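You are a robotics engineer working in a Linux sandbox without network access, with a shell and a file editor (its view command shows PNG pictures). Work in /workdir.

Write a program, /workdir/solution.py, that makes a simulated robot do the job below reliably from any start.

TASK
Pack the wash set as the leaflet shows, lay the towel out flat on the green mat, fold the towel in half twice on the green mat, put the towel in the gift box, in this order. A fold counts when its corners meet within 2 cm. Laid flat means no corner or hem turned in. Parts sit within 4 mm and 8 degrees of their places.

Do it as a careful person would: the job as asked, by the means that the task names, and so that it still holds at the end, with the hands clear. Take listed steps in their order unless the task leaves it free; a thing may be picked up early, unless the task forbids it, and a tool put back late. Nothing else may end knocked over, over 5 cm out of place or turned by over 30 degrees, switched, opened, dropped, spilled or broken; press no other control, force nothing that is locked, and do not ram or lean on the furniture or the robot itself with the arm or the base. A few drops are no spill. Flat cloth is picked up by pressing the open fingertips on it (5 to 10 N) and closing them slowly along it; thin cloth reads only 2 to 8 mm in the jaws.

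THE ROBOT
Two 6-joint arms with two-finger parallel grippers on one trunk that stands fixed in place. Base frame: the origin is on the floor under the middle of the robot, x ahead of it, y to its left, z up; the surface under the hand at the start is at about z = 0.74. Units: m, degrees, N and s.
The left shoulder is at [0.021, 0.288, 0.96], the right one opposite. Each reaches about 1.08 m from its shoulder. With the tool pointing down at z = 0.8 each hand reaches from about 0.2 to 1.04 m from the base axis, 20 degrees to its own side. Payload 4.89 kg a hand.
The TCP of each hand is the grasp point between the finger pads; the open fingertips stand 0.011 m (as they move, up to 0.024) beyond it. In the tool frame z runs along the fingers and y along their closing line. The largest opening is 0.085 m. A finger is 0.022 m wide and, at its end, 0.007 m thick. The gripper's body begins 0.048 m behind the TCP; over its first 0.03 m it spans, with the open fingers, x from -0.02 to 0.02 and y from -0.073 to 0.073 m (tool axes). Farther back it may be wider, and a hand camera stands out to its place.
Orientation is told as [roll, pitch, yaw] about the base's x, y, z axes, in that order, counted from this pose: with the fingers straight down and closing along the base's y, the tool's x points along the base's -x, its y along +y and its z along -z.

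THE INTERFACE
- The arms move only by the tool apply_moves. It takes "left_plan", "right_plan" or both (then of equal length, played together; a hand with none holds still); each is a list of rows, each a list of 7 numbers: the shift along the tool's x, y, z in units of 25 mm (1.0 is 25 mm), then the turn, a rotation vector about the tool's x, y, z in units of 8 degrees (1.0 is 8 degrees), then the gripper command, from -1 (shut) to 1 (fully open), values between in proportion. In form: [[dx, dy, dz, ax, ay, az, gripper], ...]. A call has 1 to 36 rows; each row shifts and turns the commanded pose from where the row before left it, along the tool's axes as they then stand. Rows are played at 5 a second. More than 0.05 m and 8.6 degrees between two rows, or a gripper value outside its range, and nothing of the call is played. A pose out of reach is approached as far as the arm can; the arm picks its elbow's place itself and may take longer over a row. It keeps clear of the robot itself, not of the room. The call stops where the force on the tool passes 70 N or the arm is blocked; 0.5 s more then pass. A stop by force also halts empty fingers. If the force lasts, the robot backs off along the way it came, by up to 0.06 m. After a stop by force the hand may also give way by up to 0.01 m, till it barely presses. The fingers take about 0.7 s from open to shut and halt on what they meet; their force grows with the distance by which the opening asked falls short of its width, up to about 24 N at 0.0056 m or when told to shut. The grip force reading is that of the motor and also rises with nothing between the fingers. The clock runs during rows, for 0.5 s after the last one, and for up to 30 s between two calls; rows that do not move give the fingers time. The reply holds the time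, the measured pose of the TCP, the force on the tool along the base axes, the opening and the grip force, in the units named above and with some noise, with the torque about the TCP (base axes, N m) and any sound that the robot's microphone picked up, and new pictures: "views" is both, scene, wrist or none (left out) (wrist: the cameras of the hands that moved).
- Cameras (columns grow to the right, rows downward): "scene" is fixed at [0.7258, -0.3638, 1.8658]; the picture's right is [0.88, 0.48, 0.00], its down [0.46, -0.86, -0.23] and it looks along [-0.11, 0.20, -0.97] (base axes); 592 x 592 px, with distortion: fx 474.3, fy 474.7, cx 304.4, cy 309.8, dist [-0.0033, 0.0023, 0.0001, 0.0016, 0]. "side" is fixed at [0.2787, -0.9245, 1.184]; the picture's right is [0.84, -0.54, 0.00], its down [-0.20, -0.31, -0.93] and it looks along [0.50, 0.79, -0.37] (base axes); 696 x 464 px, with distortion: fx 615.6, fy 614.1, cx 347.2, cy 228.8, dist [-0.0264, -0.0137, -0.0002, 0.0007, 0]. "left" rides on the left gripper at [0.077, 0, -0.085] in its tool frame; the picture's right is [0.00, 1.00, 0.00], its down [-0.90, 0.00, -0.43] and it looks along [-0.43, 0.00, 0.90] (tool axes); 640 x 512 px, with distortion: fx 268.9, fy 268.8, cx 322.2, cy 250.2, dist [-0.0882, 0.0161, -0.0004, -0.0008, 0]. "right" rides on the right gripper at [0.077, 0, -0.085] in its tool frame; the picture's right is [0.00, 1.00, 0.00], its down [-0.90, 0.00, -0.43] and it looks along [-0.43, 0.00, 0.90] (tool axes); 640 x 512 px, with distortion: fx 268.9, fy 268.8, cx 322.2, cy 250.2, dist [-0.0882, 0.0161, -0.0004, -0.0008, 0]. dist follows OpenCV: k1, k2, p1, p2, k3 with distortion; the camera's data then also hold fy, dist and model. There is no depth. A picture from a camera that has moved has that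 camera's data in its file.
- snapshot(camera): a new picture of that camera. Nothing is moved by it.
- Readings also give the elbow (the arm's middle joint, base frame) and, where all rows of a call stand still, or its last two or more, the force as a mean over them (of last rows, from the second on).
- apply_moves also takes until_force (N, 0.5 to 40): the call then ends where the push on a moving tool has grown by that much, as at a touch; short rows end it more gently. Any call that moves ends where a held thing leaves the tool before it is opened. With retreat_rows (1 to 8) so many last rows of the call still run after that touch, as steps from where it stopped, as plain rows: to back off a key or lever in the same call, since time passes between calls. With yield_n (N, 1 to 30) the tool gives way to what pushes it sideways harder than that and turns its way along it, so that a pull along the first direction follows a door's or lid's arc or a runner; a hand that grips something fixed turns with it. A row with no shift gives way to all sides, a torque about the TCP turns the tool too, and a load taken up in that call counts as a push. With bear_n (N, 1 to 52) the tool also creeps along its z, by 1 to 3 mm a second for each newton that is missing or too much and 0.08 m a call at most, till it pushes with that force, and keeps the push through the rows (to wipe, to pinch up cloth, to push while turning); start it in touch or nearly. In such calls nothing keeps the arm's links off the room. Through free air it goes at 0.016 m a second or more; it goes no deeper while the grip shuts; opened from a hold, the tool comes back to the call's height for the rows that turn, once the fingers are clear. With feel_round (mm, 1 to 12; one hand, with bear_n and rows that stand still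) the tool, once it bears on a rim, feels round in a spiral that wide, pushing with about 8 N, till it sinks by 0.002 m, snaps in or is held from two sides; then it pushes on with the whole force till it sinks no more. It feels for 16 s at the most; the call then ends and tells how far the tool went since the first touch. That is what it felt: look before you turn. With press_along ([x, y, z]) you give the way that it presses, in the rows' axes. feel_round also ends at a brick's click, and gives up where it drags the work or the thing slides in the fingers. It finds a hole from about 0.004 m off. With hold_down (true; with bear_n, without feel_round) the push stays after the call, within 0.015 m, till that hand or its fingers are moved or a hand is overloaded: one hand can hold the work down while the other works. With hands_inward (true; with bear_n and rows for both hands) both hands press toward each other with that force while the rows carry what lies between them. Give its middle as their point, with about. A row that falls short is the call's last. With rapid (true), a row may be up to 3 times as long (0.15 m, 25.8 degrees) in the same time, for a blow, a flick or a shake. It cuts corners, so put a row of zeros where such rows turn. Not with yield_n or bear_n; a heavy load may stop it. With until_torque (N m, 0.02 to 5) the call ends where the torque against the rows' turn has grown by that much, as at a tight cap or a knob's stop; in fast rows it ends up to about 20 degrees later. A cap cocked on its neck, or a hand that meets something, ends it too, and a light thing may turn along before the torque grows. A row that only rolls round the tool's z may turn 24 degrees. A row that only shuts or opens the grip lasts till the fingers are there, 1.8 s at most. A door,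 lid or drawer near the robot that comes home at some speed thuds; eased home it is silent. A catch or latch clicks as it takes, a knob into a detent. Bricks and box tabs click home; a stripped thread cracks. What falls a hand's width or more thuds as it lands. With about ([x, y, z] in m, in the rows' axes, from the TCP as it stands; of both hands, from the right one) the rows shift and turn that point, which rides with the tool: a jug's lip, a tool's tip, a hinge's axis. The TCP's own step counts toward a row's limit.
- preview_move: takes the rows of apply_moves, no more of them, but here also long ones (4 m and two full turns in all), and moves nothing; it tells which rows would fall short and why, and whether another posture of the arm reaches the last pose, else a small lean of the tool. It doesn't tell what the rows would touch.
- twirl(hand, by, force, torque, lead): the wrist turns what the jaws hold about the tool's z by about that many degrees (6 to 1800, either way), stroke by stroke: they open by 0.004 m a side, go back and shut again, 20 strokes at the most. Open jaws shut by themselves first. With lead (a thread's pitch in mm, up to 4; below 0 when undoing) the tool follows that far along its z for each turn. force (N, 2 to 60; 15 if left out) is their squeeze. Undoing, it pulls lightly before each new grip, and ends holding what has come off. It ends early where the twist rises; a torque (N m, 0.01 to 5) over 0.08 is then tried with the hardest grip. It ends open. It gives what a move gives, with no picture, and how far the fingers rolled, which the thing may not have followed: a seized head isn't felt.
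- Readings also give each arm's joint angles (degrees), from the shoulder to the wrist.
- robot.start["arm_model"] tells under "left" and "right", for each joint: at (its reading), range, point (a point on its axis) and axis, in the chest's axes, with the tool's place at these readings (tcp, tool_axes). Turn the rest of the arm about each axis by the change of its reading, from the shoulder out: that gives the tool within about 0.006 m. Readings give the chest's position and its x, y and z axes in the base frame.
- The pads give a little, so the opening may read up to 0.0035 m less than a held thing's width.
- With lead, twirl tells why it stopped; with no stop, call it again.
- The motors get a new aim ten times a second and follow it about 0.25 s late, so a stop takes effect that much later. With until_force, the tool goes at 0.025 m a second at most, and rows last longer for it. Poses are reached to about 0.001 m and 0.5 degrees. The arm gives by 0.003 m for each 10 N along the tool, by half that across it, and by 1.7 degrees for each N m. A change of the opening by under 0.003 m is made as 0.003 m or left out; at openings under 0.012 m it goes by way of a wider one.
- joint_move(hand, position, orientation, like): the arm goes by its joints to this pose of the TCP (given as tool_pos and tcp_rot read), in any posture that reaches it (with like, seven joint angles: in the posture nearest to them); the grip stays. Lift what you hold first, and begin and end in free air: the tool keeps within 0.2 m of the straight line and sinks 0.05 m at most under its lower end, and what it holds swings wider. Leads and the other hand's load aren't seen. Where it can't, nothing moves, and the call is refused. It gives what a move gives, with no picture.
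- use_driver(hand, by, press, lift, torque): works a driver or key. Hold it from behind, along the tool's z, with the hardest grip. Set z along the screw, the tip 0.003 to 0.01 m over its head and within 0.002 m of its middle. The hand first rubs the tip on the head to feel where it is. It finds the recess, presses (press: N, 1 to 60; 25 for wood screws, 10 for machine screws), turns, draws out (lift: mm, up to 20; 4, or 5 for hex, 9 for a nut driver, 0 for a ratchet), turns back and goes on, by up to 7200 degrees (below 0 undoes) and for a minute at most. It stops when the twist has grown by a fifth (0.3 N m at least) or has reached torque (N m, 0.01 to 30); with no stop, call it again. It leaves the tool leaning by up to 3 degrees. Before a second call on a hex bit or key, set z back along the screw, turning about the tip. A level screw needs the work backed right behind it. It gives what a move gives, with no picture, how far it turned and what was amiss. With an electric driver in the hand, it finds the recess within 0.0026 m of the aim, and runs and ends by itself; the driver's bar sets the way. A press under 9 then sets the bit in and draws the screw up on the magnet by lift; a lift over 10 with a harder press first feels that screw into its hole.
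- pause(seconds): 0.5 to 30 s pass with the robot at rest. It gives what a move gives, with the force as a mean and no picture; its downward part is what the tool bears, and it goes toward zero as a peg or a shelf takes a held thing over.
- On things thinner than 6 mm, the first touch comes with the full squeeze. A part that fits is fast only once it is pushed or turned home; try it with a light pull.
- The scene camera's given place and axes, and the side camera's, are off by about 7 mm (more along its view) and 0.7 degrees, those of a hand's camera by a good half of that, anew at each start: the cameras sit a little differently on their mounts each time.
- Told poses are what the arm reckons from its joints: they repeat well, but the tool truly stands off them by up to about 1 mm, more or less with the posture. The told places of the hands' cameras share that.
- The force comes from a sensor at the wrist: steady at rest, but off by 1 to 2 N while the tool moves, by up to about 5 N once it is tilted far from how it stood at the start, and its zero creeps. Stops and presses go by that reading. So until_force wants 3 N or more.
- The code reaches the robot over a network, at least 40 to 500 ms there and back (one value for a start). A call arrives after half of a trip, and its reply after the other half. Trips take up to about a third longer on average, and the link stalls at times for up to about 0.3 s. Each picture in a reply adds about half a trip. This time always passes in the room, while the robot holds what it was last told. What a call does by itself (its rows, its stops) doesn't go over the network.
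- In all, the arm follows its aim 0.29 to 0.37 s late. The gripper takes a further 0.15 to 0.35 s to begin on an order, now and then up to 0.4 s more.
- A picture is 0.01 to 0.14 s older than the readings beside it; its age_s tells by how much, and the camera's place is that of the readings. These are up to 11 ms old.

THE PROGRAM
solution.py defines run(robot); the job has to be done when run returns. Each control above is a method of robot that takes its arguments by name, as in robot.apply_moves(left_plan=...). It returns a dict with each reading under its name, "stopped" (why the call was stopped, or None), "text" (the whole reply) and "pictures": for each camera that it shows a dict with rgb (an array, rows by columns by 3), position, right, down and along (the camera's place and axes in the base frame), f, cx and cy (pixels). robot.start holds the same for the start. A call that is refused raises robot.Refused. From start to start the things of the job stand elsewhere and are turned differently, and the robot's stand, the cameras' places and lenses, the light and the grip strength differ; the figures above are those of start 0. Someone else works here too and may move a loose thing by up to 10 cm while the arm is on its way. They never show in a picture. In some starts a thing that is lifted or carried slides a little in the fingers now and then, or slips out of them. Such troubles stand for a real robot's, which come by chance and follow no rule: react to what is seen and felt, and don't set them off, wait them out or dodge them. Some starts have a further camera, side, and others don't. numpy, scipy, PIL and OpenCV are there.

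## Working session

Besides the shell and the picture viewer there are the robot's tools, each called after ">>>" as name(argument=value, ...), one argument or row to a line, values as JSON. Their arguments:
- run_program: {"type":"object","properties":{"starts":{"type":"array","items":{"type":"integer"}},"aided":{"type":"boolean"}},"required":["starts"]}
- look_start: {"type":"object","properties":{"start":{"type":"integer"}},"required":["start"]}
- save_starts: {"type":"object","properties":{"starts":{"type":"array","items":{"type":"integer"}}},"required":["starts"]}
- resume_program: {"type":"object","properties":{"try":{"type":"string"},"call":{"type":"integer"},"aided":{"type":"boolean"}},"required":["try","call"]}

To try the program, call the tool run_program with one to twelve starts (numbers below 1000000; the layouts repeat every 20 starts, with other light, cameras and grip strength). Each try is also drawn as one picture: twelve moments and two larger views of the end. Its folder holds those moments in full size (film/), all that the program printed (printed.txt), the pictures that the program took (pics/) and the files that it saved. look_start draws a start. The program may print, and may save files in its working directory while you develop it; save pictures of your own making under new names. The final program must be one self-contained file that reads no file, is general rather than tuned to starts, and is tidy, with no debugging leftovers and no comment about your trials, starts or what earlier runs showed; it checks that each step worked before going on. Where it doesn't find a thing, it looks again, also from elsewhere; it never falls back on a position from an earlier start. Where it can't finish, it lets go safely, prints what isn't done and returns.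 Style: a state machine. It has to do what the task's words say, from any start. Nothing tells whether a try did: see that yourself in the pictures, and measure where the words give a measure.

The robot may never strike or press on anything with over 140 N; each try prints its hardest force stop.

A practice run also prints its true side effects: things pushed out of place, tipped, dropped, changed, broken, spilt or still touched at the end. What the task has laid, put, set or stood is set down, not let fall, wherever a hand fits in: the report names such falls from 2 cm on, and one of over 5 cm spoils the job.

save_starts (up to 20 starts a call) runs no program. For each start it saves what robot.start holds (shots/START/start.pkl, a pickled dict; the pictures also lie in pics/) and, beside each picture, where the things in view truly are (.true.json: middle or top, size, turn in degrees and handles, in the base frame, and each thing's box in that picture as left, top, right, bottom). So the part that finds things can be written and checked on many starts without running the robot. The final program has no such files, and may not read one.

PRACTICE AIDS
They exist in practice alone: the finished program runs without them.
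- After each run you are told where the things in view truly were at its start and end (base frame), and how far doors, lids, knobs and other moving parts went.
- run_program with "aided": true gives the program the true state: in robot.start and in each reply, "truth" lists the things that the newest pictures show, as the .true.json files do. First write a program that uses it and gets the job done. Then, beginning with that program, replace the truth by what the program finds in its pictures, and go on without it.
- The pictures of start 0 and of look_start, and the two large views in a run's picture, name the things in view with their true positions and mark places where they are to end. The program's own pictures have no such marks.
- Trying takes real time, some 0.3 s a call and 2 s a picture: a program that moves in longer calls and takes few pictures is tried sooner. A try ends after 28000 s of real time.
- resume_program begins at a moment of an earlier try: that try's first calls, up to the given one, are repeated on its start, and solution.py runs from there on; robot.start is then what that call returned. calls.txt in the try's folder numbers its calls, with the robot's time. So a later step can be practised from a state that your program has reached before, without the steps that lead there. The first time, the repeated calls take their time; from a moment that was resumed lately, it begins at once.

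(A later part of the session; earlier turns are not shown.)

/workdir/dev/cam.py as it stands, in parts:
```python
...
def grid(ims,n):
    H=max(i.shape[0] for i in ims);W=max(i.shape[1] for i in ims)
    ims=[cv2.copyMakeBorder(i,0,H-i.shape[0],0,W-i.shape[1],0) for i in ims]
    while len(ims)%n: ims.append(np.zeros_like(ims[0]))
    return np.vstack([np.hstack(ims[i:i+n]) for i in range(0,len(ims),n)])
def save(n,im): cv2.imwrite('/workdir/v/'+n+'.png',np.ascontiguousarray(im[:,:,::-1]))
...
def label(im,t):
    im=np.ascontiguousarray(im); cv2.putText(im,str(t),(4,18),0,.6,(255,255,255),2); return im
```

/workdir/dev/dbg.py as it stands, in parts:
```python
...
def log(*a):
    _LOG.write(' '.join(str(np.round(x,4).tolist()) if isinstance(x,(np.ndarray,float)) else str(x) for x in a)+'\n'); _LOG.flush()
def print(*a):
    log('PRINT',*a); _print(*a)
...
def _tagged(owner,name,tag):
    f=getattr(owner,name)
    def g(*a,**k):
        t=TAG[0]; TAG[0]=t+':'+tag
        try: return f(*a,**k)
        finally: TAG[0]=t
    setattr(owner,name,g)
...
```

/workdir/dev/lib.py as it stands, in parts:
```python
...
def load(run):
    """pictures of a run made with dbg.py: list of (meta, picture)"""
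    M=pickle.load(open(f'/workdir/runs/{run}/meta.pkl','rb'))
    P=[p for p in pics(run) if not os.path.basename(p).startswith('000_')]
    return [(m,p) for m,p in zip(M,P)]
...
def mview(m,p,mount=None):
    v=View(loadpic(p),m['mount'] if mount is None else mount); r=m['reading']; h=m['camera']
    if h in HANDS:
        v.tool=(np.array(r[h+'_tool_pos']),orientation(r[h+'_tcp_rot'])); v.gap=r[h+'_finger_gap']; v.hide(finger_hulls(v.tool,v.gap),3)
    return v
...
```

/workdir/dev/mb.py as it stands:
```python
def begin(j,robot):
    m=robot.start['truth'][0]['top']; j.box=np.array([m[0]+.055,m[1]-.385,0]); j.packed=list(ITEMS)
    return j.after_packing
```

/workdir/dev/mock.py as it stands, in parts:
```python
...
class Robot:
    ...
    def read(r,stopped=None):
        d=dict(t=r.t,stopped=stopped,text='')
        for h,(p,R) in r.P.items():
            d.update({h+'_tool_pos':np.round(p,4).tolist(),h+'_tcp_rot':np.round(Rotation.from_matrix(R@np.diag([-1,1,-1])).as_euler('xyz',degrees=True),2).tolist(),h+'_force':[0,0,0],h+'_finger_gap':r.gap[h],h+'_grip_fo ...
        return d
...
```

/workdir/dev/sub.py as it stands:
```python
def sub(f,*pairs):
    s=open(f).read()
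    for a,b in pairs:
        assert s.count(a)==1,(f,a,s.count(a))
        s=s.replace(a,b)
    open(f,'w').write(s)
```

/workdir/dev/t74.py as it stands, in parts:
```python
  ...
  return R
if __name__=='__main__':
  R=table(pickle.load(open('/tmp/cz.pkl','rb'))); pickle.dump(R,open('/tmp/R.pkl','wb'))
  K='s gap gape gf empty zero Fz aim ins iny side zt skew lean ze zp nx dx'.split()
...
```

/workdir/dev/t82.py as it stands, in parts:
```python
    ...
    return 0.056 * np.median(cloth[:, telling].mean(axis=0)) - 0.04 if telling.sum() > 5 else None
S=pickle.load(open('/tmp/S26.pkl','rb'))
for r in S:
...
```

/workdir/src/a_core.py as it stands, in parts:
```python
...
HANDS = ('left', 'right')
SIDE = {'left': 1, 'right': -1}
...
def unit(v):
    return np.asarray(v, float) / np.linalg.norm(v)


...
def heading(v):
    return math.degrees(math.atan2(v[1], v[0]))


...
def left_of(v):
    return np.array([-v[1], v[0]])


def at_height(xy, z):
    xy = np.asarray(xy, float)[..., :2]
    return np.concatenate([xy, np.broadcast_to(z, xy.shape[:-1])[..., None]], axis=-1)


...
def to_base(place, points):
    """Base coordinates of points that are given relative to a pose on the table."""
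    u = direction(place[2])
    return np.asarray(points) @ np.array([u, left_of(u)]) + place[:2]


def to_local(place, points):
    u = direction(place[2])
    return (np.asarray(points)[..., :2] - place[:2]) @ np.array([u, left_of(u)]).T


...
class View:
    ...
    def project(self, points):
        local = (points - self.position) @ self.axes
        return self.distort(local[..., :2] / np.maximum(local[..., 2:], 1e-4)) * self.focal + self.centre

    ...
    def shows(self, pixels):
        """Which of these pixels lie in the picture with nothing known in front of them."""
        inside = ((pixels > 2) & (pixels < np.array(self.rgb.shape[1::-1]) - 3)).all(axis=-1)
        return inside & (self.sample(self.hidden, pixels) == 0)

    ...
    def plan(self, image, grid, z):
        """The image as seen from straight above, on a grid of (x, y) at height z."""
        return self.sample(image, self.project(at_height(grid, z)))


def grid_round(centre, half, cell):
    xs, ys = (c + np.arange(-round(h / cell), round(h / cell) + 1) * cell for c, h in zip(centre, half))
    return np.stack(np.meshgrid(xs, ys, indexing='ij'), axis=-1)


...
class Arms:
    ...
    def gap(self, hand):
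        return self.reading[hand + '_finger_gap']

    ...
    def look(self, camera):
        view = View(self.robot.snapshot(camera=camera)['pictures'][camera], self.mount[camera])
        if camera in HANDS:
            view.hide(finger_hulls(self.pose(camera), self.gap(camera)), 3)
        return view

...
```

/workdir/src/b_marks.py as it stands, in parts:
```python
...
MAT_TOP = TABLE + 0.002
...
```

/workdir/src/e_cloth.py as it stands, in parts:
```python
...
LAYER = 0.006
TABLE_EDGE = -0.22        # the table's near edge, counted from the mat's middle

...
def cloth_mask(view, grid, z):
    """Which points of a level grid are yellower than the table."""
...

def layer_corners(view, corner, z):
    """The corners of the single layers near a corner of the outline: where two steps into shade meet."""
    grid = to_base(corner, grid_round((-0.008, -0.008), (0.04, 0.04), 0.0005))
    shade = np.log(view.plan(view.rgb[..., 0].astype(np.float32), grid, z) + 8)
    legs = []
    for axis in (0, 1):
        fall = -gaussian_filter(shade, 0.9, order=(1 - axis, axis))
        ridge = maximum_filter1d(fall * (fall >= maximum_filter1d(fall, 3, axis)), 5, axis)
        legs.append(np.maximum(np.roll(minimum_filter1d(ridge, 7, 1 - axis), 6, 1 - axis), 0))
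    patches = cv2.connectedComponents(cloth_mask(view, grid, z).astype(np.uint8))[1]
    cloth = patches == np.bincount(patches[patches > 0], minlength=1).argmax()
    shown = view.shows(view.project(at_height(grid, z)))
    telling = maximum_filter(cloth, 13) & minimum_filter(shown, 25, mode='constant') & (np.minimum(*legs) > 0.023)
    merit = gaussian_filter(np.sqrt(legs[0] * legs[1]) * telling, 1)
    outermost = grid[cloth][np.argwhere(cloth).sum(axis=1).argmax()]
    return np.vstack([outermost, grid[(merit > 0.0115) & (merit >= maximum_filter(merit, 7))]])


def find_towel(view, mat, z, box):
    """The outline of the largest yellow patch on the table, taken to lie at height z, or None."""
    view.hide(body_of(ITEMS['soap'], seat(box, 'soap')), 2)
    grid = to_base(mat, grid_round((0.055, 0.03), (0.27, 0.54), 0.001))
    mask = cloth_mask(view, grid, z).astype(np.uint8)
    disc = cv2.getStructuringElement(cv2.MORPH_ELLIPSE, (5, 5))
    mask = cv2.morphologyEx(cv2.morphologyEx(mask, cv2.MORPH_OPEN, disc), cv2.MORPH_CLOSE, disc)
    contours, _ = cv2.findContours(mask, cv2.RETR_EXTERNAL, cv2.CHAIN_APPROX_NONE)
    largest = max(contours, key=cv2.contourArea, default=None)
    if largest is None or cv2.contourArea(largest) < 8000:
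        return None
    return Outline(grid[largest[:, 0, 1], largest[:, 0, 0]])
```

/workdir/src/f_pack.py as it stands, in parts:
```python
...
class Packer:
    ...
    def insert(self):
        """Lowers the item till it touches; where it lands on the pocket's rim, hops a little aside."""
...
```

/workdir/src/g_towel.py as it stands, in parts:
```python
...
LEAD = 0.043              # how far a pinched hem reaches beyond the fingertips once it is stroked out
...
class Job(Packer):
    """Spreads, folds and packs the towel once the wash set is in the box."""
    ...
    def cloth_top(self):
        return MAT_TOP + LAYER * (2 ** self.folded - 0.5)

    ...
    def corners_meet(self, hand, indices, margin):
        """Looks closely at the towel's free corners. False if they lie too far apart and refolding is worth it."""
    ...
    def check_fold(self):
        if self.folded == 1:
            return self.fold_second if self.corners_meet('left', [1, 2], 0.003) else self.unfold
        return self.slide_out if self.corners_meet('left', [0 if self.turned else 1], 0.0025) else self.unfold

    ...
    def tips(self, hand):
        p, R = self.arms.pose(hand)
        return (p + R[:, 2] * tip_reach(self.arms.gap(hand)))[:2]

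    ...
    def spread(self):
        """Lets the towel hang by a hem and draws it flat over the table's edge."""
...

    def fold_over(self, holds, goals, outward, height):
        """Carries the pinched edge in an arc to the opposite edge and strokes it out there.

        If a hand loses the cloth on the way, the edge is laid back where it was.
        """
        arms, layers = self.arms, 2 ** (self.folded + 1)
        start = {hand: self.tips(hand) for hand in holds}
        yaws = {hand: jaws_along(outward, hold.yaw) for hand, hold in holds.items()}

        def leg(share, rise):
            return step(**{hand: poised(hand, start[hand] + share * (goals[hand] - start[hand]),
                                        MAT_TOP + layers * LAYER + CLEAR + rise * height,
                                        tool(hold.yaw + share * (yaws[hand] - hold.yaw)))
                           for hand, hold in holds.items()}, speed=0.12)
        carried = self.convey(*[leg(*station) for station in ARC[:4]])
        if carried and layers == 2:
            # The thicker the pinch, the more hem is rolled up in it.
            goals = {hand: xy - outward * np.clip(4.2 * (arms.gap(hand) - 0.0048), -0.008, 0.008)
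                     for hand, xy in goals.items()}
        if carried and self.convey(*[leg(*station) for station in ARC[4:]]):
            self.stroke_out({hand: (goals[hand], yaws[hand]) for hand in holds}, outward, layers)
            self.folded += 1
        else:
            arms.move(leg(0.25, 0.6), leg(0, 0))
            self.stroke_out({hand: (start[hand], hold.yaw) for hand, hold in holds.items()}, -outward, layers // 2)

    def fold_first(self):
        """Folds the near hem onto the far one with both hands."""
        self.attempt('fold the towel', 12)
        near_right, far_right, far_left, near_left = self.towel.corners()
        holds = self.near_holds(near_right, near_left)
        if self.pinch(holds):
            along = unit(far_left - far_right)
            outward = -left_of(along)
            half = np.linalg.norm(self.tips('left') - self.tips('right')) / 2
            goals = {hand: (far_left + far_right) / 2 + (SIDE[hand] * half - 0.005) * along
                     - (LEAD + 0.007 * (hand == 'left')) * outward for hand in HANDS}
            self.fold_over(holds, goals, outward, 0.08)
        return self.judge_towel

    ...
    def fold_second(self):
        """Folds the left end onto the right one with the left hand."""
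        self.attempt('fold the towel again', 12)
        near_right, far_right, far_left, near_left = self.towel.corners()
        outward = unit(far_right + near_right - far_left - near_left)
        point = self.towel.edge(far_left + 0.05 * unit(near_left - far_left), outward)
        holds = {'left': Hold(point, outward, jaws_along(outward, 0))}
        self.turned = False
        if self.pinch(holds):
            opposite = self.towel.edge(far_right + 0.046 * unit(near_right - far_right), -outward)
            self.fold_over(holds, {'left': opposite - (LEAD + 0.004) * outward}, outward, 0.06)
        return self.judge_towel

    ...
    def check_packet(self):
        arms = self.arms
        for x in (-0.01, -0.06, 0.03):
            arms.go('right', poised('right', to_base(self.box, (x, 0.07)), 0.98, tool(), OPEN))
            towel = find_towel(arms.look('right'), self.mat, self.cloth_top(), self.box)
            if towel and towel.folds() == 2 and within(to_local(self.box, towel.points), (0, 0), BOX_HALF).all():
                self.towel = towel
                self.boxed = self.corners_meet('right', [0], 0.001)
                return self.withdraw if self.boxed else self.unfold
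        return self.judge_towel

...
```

View /workdir/v/a.png

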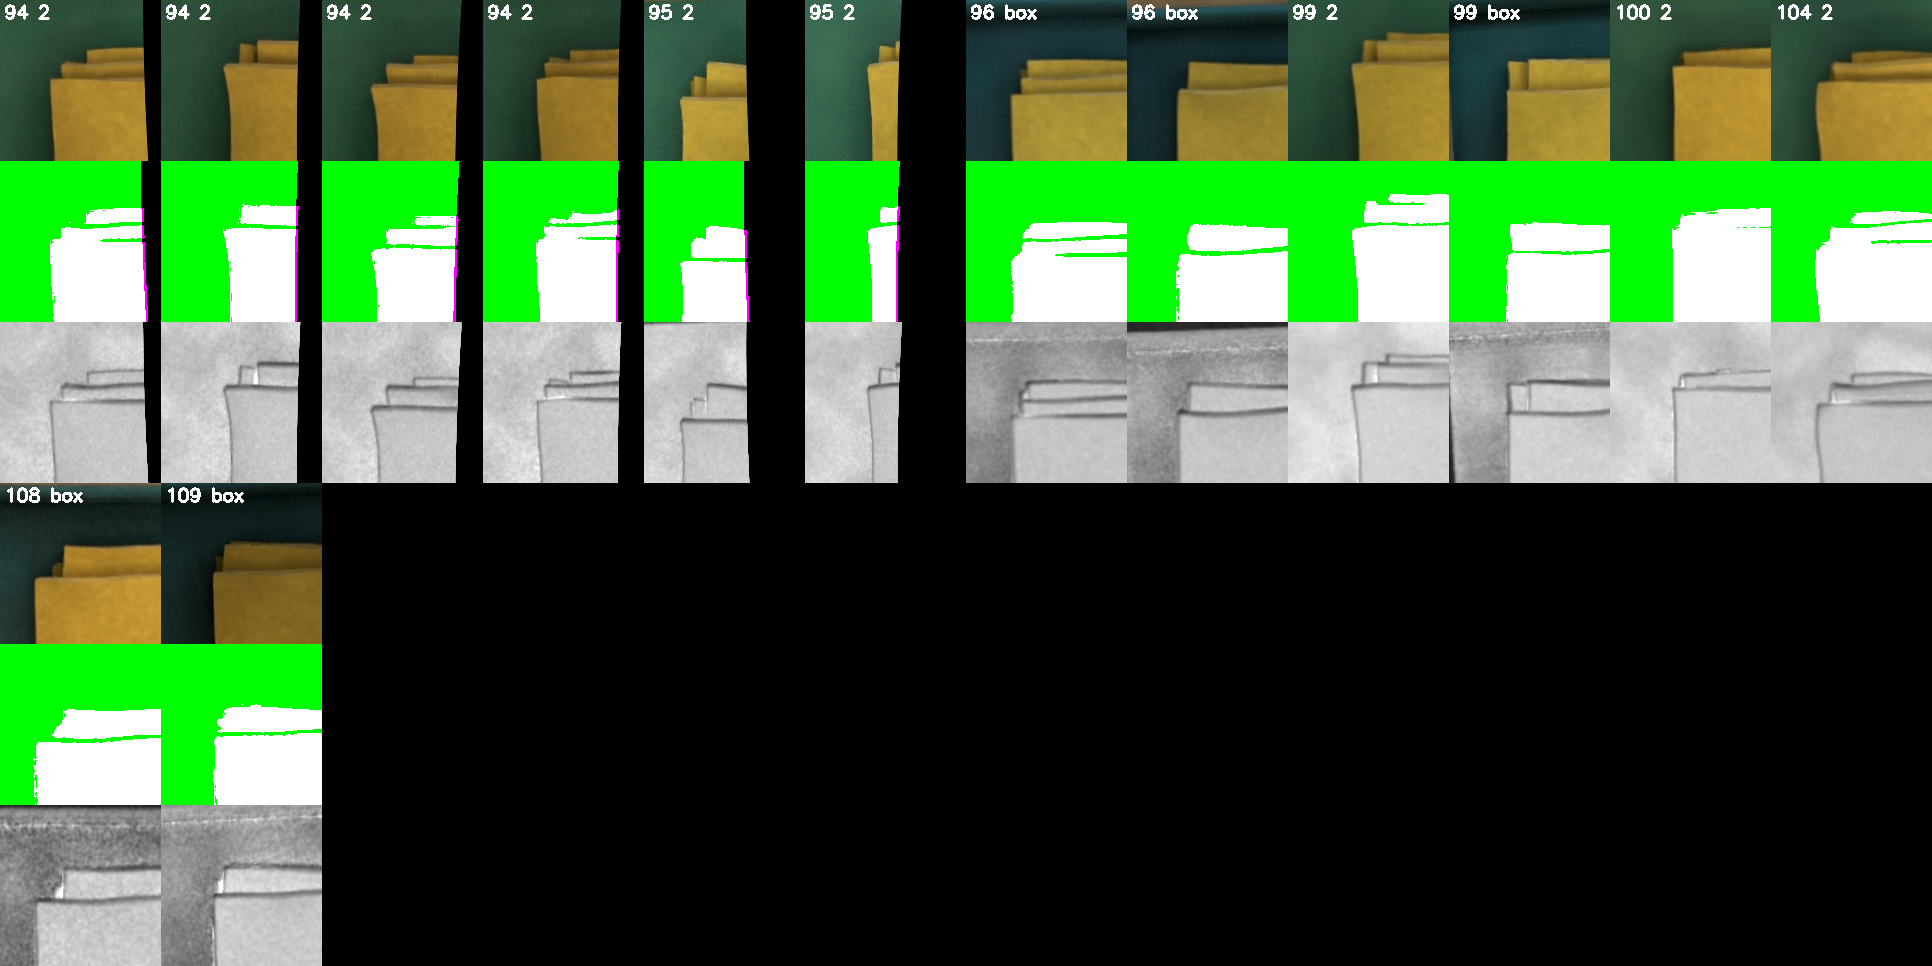

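```bash
cd /workdir/dev; cat > t86.py <<'E'
from t74 import *
import inspect
src=open('/workdir/src/e_cloth.py').read(); src=src[src.index('def layer_corners'):src.index('def find_towel')]
D=pickle.load(open('/tmp/cz.pkl','rb')); V=[]
for c in D:
  for k in c['checks']:
    C=c['checks'][k][2]
    for j,((m,p),corner,z) in enumerate(c['corner'].get(k,[])):
        T=C if k!=1 else C[[0,1]] if j==0 else C[[3,2]]
        V.append((c['s'],k,mview(m,p),corner,z,T,int(c['run'][:3])))
def ev(name,*reps,show=None):
    s=src
    for a,b in reps: assert a in s; s=s.replace(a,b)
    g=dict(globals()); exec(s,g); E=[];T=[];SE=[]
    for _,k,v,corner,z,C,_ in V:
        seen=g['layer_corners'](v,corner,z); E.append(np.linalg.norm(seen[:,None]-seen,axis=-1).max()*1e3); T.append(spread(C)); SE.append(seen)
    E,T=np.array(E),np.array(T); K=np.array([str(x[1]) for x in V]); r=np.array([x[-1] for x in V])
    out=name
    for k in('1','2','box'):
        q=K==k; out+=f' | {k}: n {q.sum()} bad {(T[q]>=20).sum()} miss {((T>=20)&(E<17.5)&q).sum()} miss27 {((T>=20)&(E<17.5)&q&(r==27)).sum()} false {((T<15)&(E>=17.5)&q).sum()} over {((E-T>3)&(E>17)&q).sum()} under {((T-E>3)&(T>15)&q).sum()}'
    print(out)
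    if show:
        tiles=[]
        for i in np.flatnonzero(((T-E>2.5)&(T>17))|((E-T>2.5)&(E>17))):
            s_,k,v,corner,z,C,_=V[i]; res=.00035; g=to_base(corner,grid_round((-.008,-.008),(.04,.04),res))[::-1,::-1]; im=np.ascontiguousarray(v.plan(v.rgb,g,z))
            px=lambda q:tuple(int(round(x)) for x in((.032-to_local(corner,q[:2]))/res)[::-1])
            for j,q in enumerate(C): cv2.circle(im,px(q),2,(255,0,0)); cv2.putText(im,str(j),px(q),0,.4,(255,0,0))
            for q in SE[i]: cv2.circle(im,px(q),5,(0,0,255))
            tiles.append(label(im,f"{s_} {k} {T[i]:.0f} est {E[i]:.0f}"))
        save('a',grid(tiles[:32],8))
    return E,T
if __name__=='__main__':
  ev('now')
  old="cloth_mask(view, grid, z).astype(np.uint8))[1]"
  for n in(7,9,13): ev(f'close{n}',(old,f"minimum_filter(maximum_filter(cloth_mask(view, grid, z), {n}), {n}).astype(np.uint8))[1]"),show=n==9)
E
python3 t86.py
```

```text
now | 1: n 202 bad 5 miss 1 miss27 1 false 0 over 0 under 5 | 2: n 89 bad 27 miss 11 miss27 1 false 0 over 1 under 15 | box: n 56 bad 13 miss 3 miss27 1 false 0 over 0 under 10
close7 | 1: n 202 bad 5 miss 1 miss27 1 false 0 over 0 under 4 | 2: n 89 bad 27 miss 4 miss27 1 false 0 over 1 under 8 | box: n 56 bad 13 miss 2 miss27 0 false 0 over 0 under 5
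close9 | 1: n 202 bad 5 miss 1 miss27 1 false 0 over 0 under 4 | 2: n 89 bad 27 miss 4 miss27 1 false 0 over 1 under 8 | box: n 56 bad 13 miss 2 miss27 0 false 0 over 0 under 5
close13 | 1: n 202 bad 5 miss 1 miss27 1 false 0 over 0 under 4 | 2: n 89 bad 27 miss 4 miss27 1 false 0 over 1 under 8 | box: n 56 bad 13 miss 2 miss27 0 false 0 over 0 under 5
```

View /workdir/v/a.png

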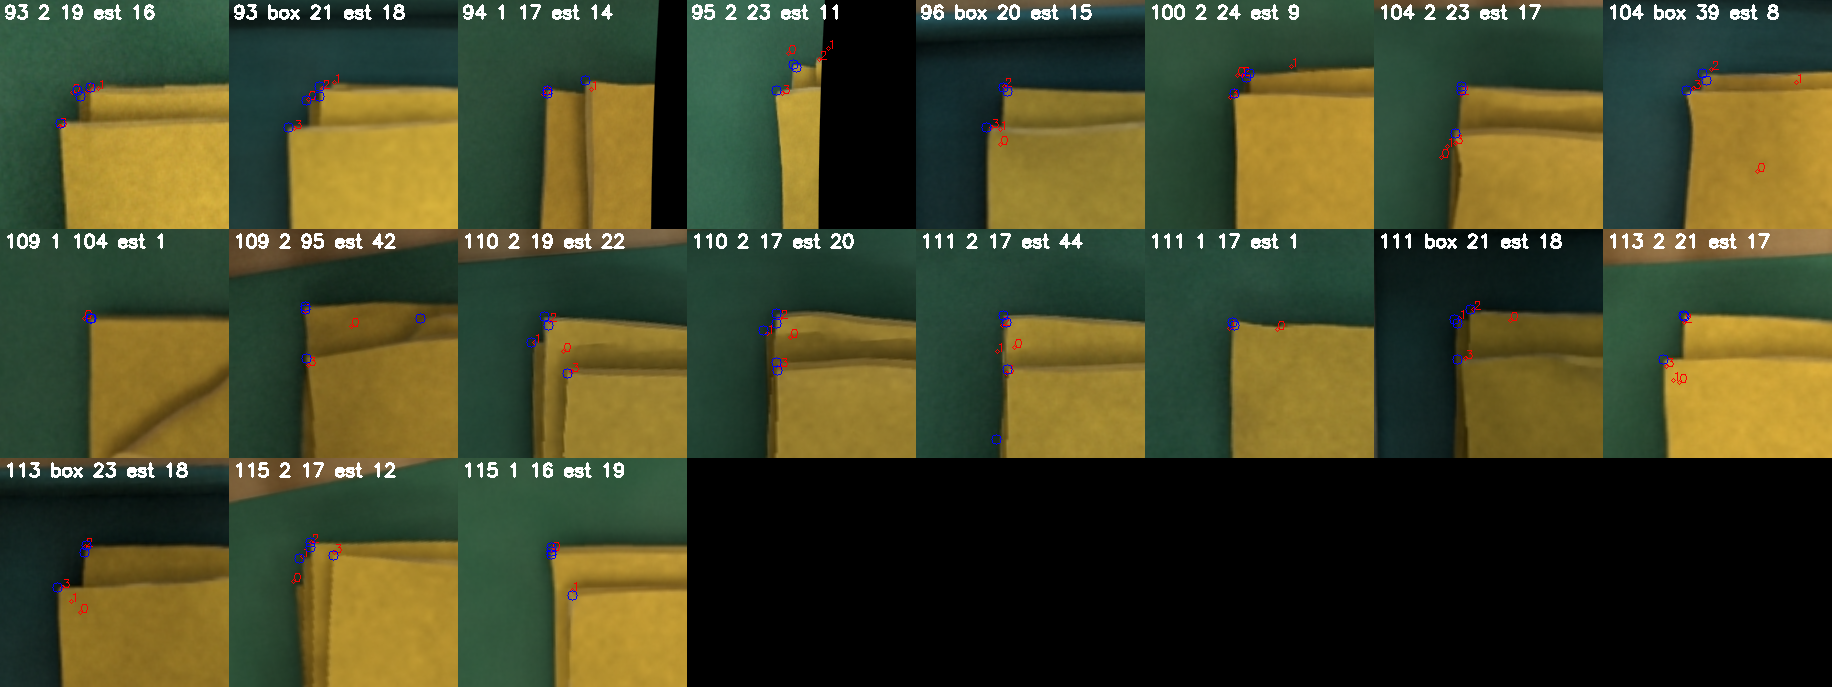

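```bash
cd /workdir; cat > /tmp/p.py <<'E'
import sys; sys.path.insert(0,'/workdir/dev')
from sub import sub
sub('/workdir/src/e_cloth.py',
("    patches = cv2.connectedComponents(cloth_mask(view, grid, z).astype(np.uint8))[1]\n",
 "    closed = minimum_filter(maximum_filter(cloth_mask(view, grid, z), 9), 9)\n    patches = cv2.connectedComponents(closed.astype(np.uint8))[1]\n"),
("TABLE_EDGE = -0.22 ","DRAWN = 0.013             # how far pinching and lifting an edge commonly draws the opposite one along\nTABLE_EDGE = -0.22 "),
("def layer_corners(",'''def edge_retreat(view, point, outward, z):
    """How far the cloth's edge has drawn back from this point; the common distance if the view doesn't show it."""
    reach = 0.028
    lanes = to_base(np.array([*point, heading(outward)]), grid_round((-DRAWN, 0), (reach, 0.015), 0.001))
    cloth = cloth_mask(view, lanes, z)
    telling = cloth[0] & ~cloth[-1] & view.shows(view.project(at_height(lanes, z))).all(axis=0)
    return DRAWN + (reach * (1 - 2 * np.median(cloth[:, telling].mean(axis=0))) if telling.sum() > 5 else 0.0)


def layer_corners('''))
sub('/workdir/src/g_towel.py',
('''    def fold_over(self, holds, goals, outward, height):
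        """Carries the pinched edge in an arc to the opposite edge and strokes it out there.
''','''    def fold_over(self, holds, opposite, leads, outward, height):
        """Carries the pinched edge in an arc toward points on the opposite edge and strokes it out there.
'''),
('''        start = {hand: self.tips(hand) for hand in holds}
        yaws =''','''        start = {hand: self.tips(hand) for hand in holds}
        goals = {hand: opposite[hand] - leads[hand] * outward for hand in holds}
        yaws ='''),
('''        if carried and layers == 2:
            # The thicker the pinch, the more hem is rolled up in it.
            goals = {hand: xy - outward * np.clip(4.2 * (arms.gap(hand) - 0.0048), -0.008, 0.008)
                     for hand, xy in goals.items()}
''','''        for hand in holds if carried else ():
            # Cloth that the pinch has drawn in or rolled up is given out again when it is stroked.
            drawn = edge_retreat(arms.look(hand), opposite[hand], outward, self.cloth_top()) - DRAWN
            rolled = arms.gap(hand) - 0.005 if layers == 2 else 0.0
            goals[hand] -= outward * np.clip(2.2 * drawn + 3.5 * rolled, -0.025, 0.025)
'''),
('''            outward = -left_of(along)
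            half = np.linalg.norm(self.tips('left') - self.tips('right')) / 2
            goals = {hand: (far_left + far_right) / 2 + (SIDE[hand] * half - 0.005) * along
                     - (LEAD + 0.007 * (hand == 'left')) * outward for hand in HANDS}
            self.fold_over(holds, goals, outward, 0.08)
''','''            half = np.linalg.norm(self.tips('left') - self.tips('right')) / 2
            opposite = {hand: (far_left + far_right) / 2 + (SIDE[hand] * half - 0.0065) * along for hand in HANDS}
            self.fold_over(holds, opposite, {'right': LEAD - 0.001, 'left': LEAD + 0.005}, -left_of(along), 0.08)
'''),
('''far_right + 0.046 * unit(near_right - far_right), -outward)
            self.fold_over(holds, {'left': opposite - (LEAD + 0.004) * outward}, outward, 0.06)''',
'''far_right + 0.048 * unit(near_right - far_right), -outward)
            self.fold_over(holds, {'left': opposite}, {'left': LEAD + 0.003}, outward, 0.06)'''),
("[0 if self.turned else 1], 0.0025)","[0 if self.turned else 1], 0.003)"),
("self.corners_meet('right', [0], 0.001)","self.corners_meet('right', [0], 0.0015)"))
E
python3 /tmp/p.py; cat dev/tow.py; cat dev/mk.py; cat > dev/v9.py <<'E'
_er=edge_retreat
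def edge_retreat(*a):
    r=_er(*a); log('    edge_shift',-r); return r
_tagged(Job,'fold_over','arc')
_cm3=Job.corners_meet
def _cm4(s,*a):
    s.refolds=4; return _cm3(s,*a)
Job.corners_meet=_cm4
E
python3 - <<'E'
import sys; sys.path.insert(0,'/workdir/dev')
from lib import *
S=pickle.load(open('/tmp/S26.pkl','rb'))
d=np.array([[edge_retreat(mview(r['m'],r['p']),r['opp'],r['out'],MAT_TOP+.003)*1e3,r['shift']] for r in S[:30]]); print(np.nanmean(d.sum(1)),np.nanstd(d.sum(1)))
E
python3 dev/mk.py a-g dbg.py full.py tow.py v9.py mb.py; cd dev; timeout 500 python3 mock.py 3 | tail -3; cd ..; python3 dev/mk.py a-g dbg.py full.py tow.py v9.py
```

```text
def begin(j,robot):
    state=j.find_box
    while state.__name__!='survey': TAG[0]=state.__name__; state=state()
    j.packed=list(ITEMS)
    return j.after_packing
import sys,glob
fs=sorted(glob.glob('/workdir/src/[%s]_*.py'%sys.argv[1]))+['/workdir/dev/'+f for f in sys.argv[2:]]
open('/workdir/solution.py','w').write(''.join(open(f).read() for f in fs))
0.3599740090968162 0.9569387653149296
Stopped: could not get the towel open again. Not done: lay the towel flat, fold the towel twice, put the towel in the gift box.
drag*2 check_fold*2 slide_out*7 check_overhang*6 unfold*19
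t 726.6000000000012
```

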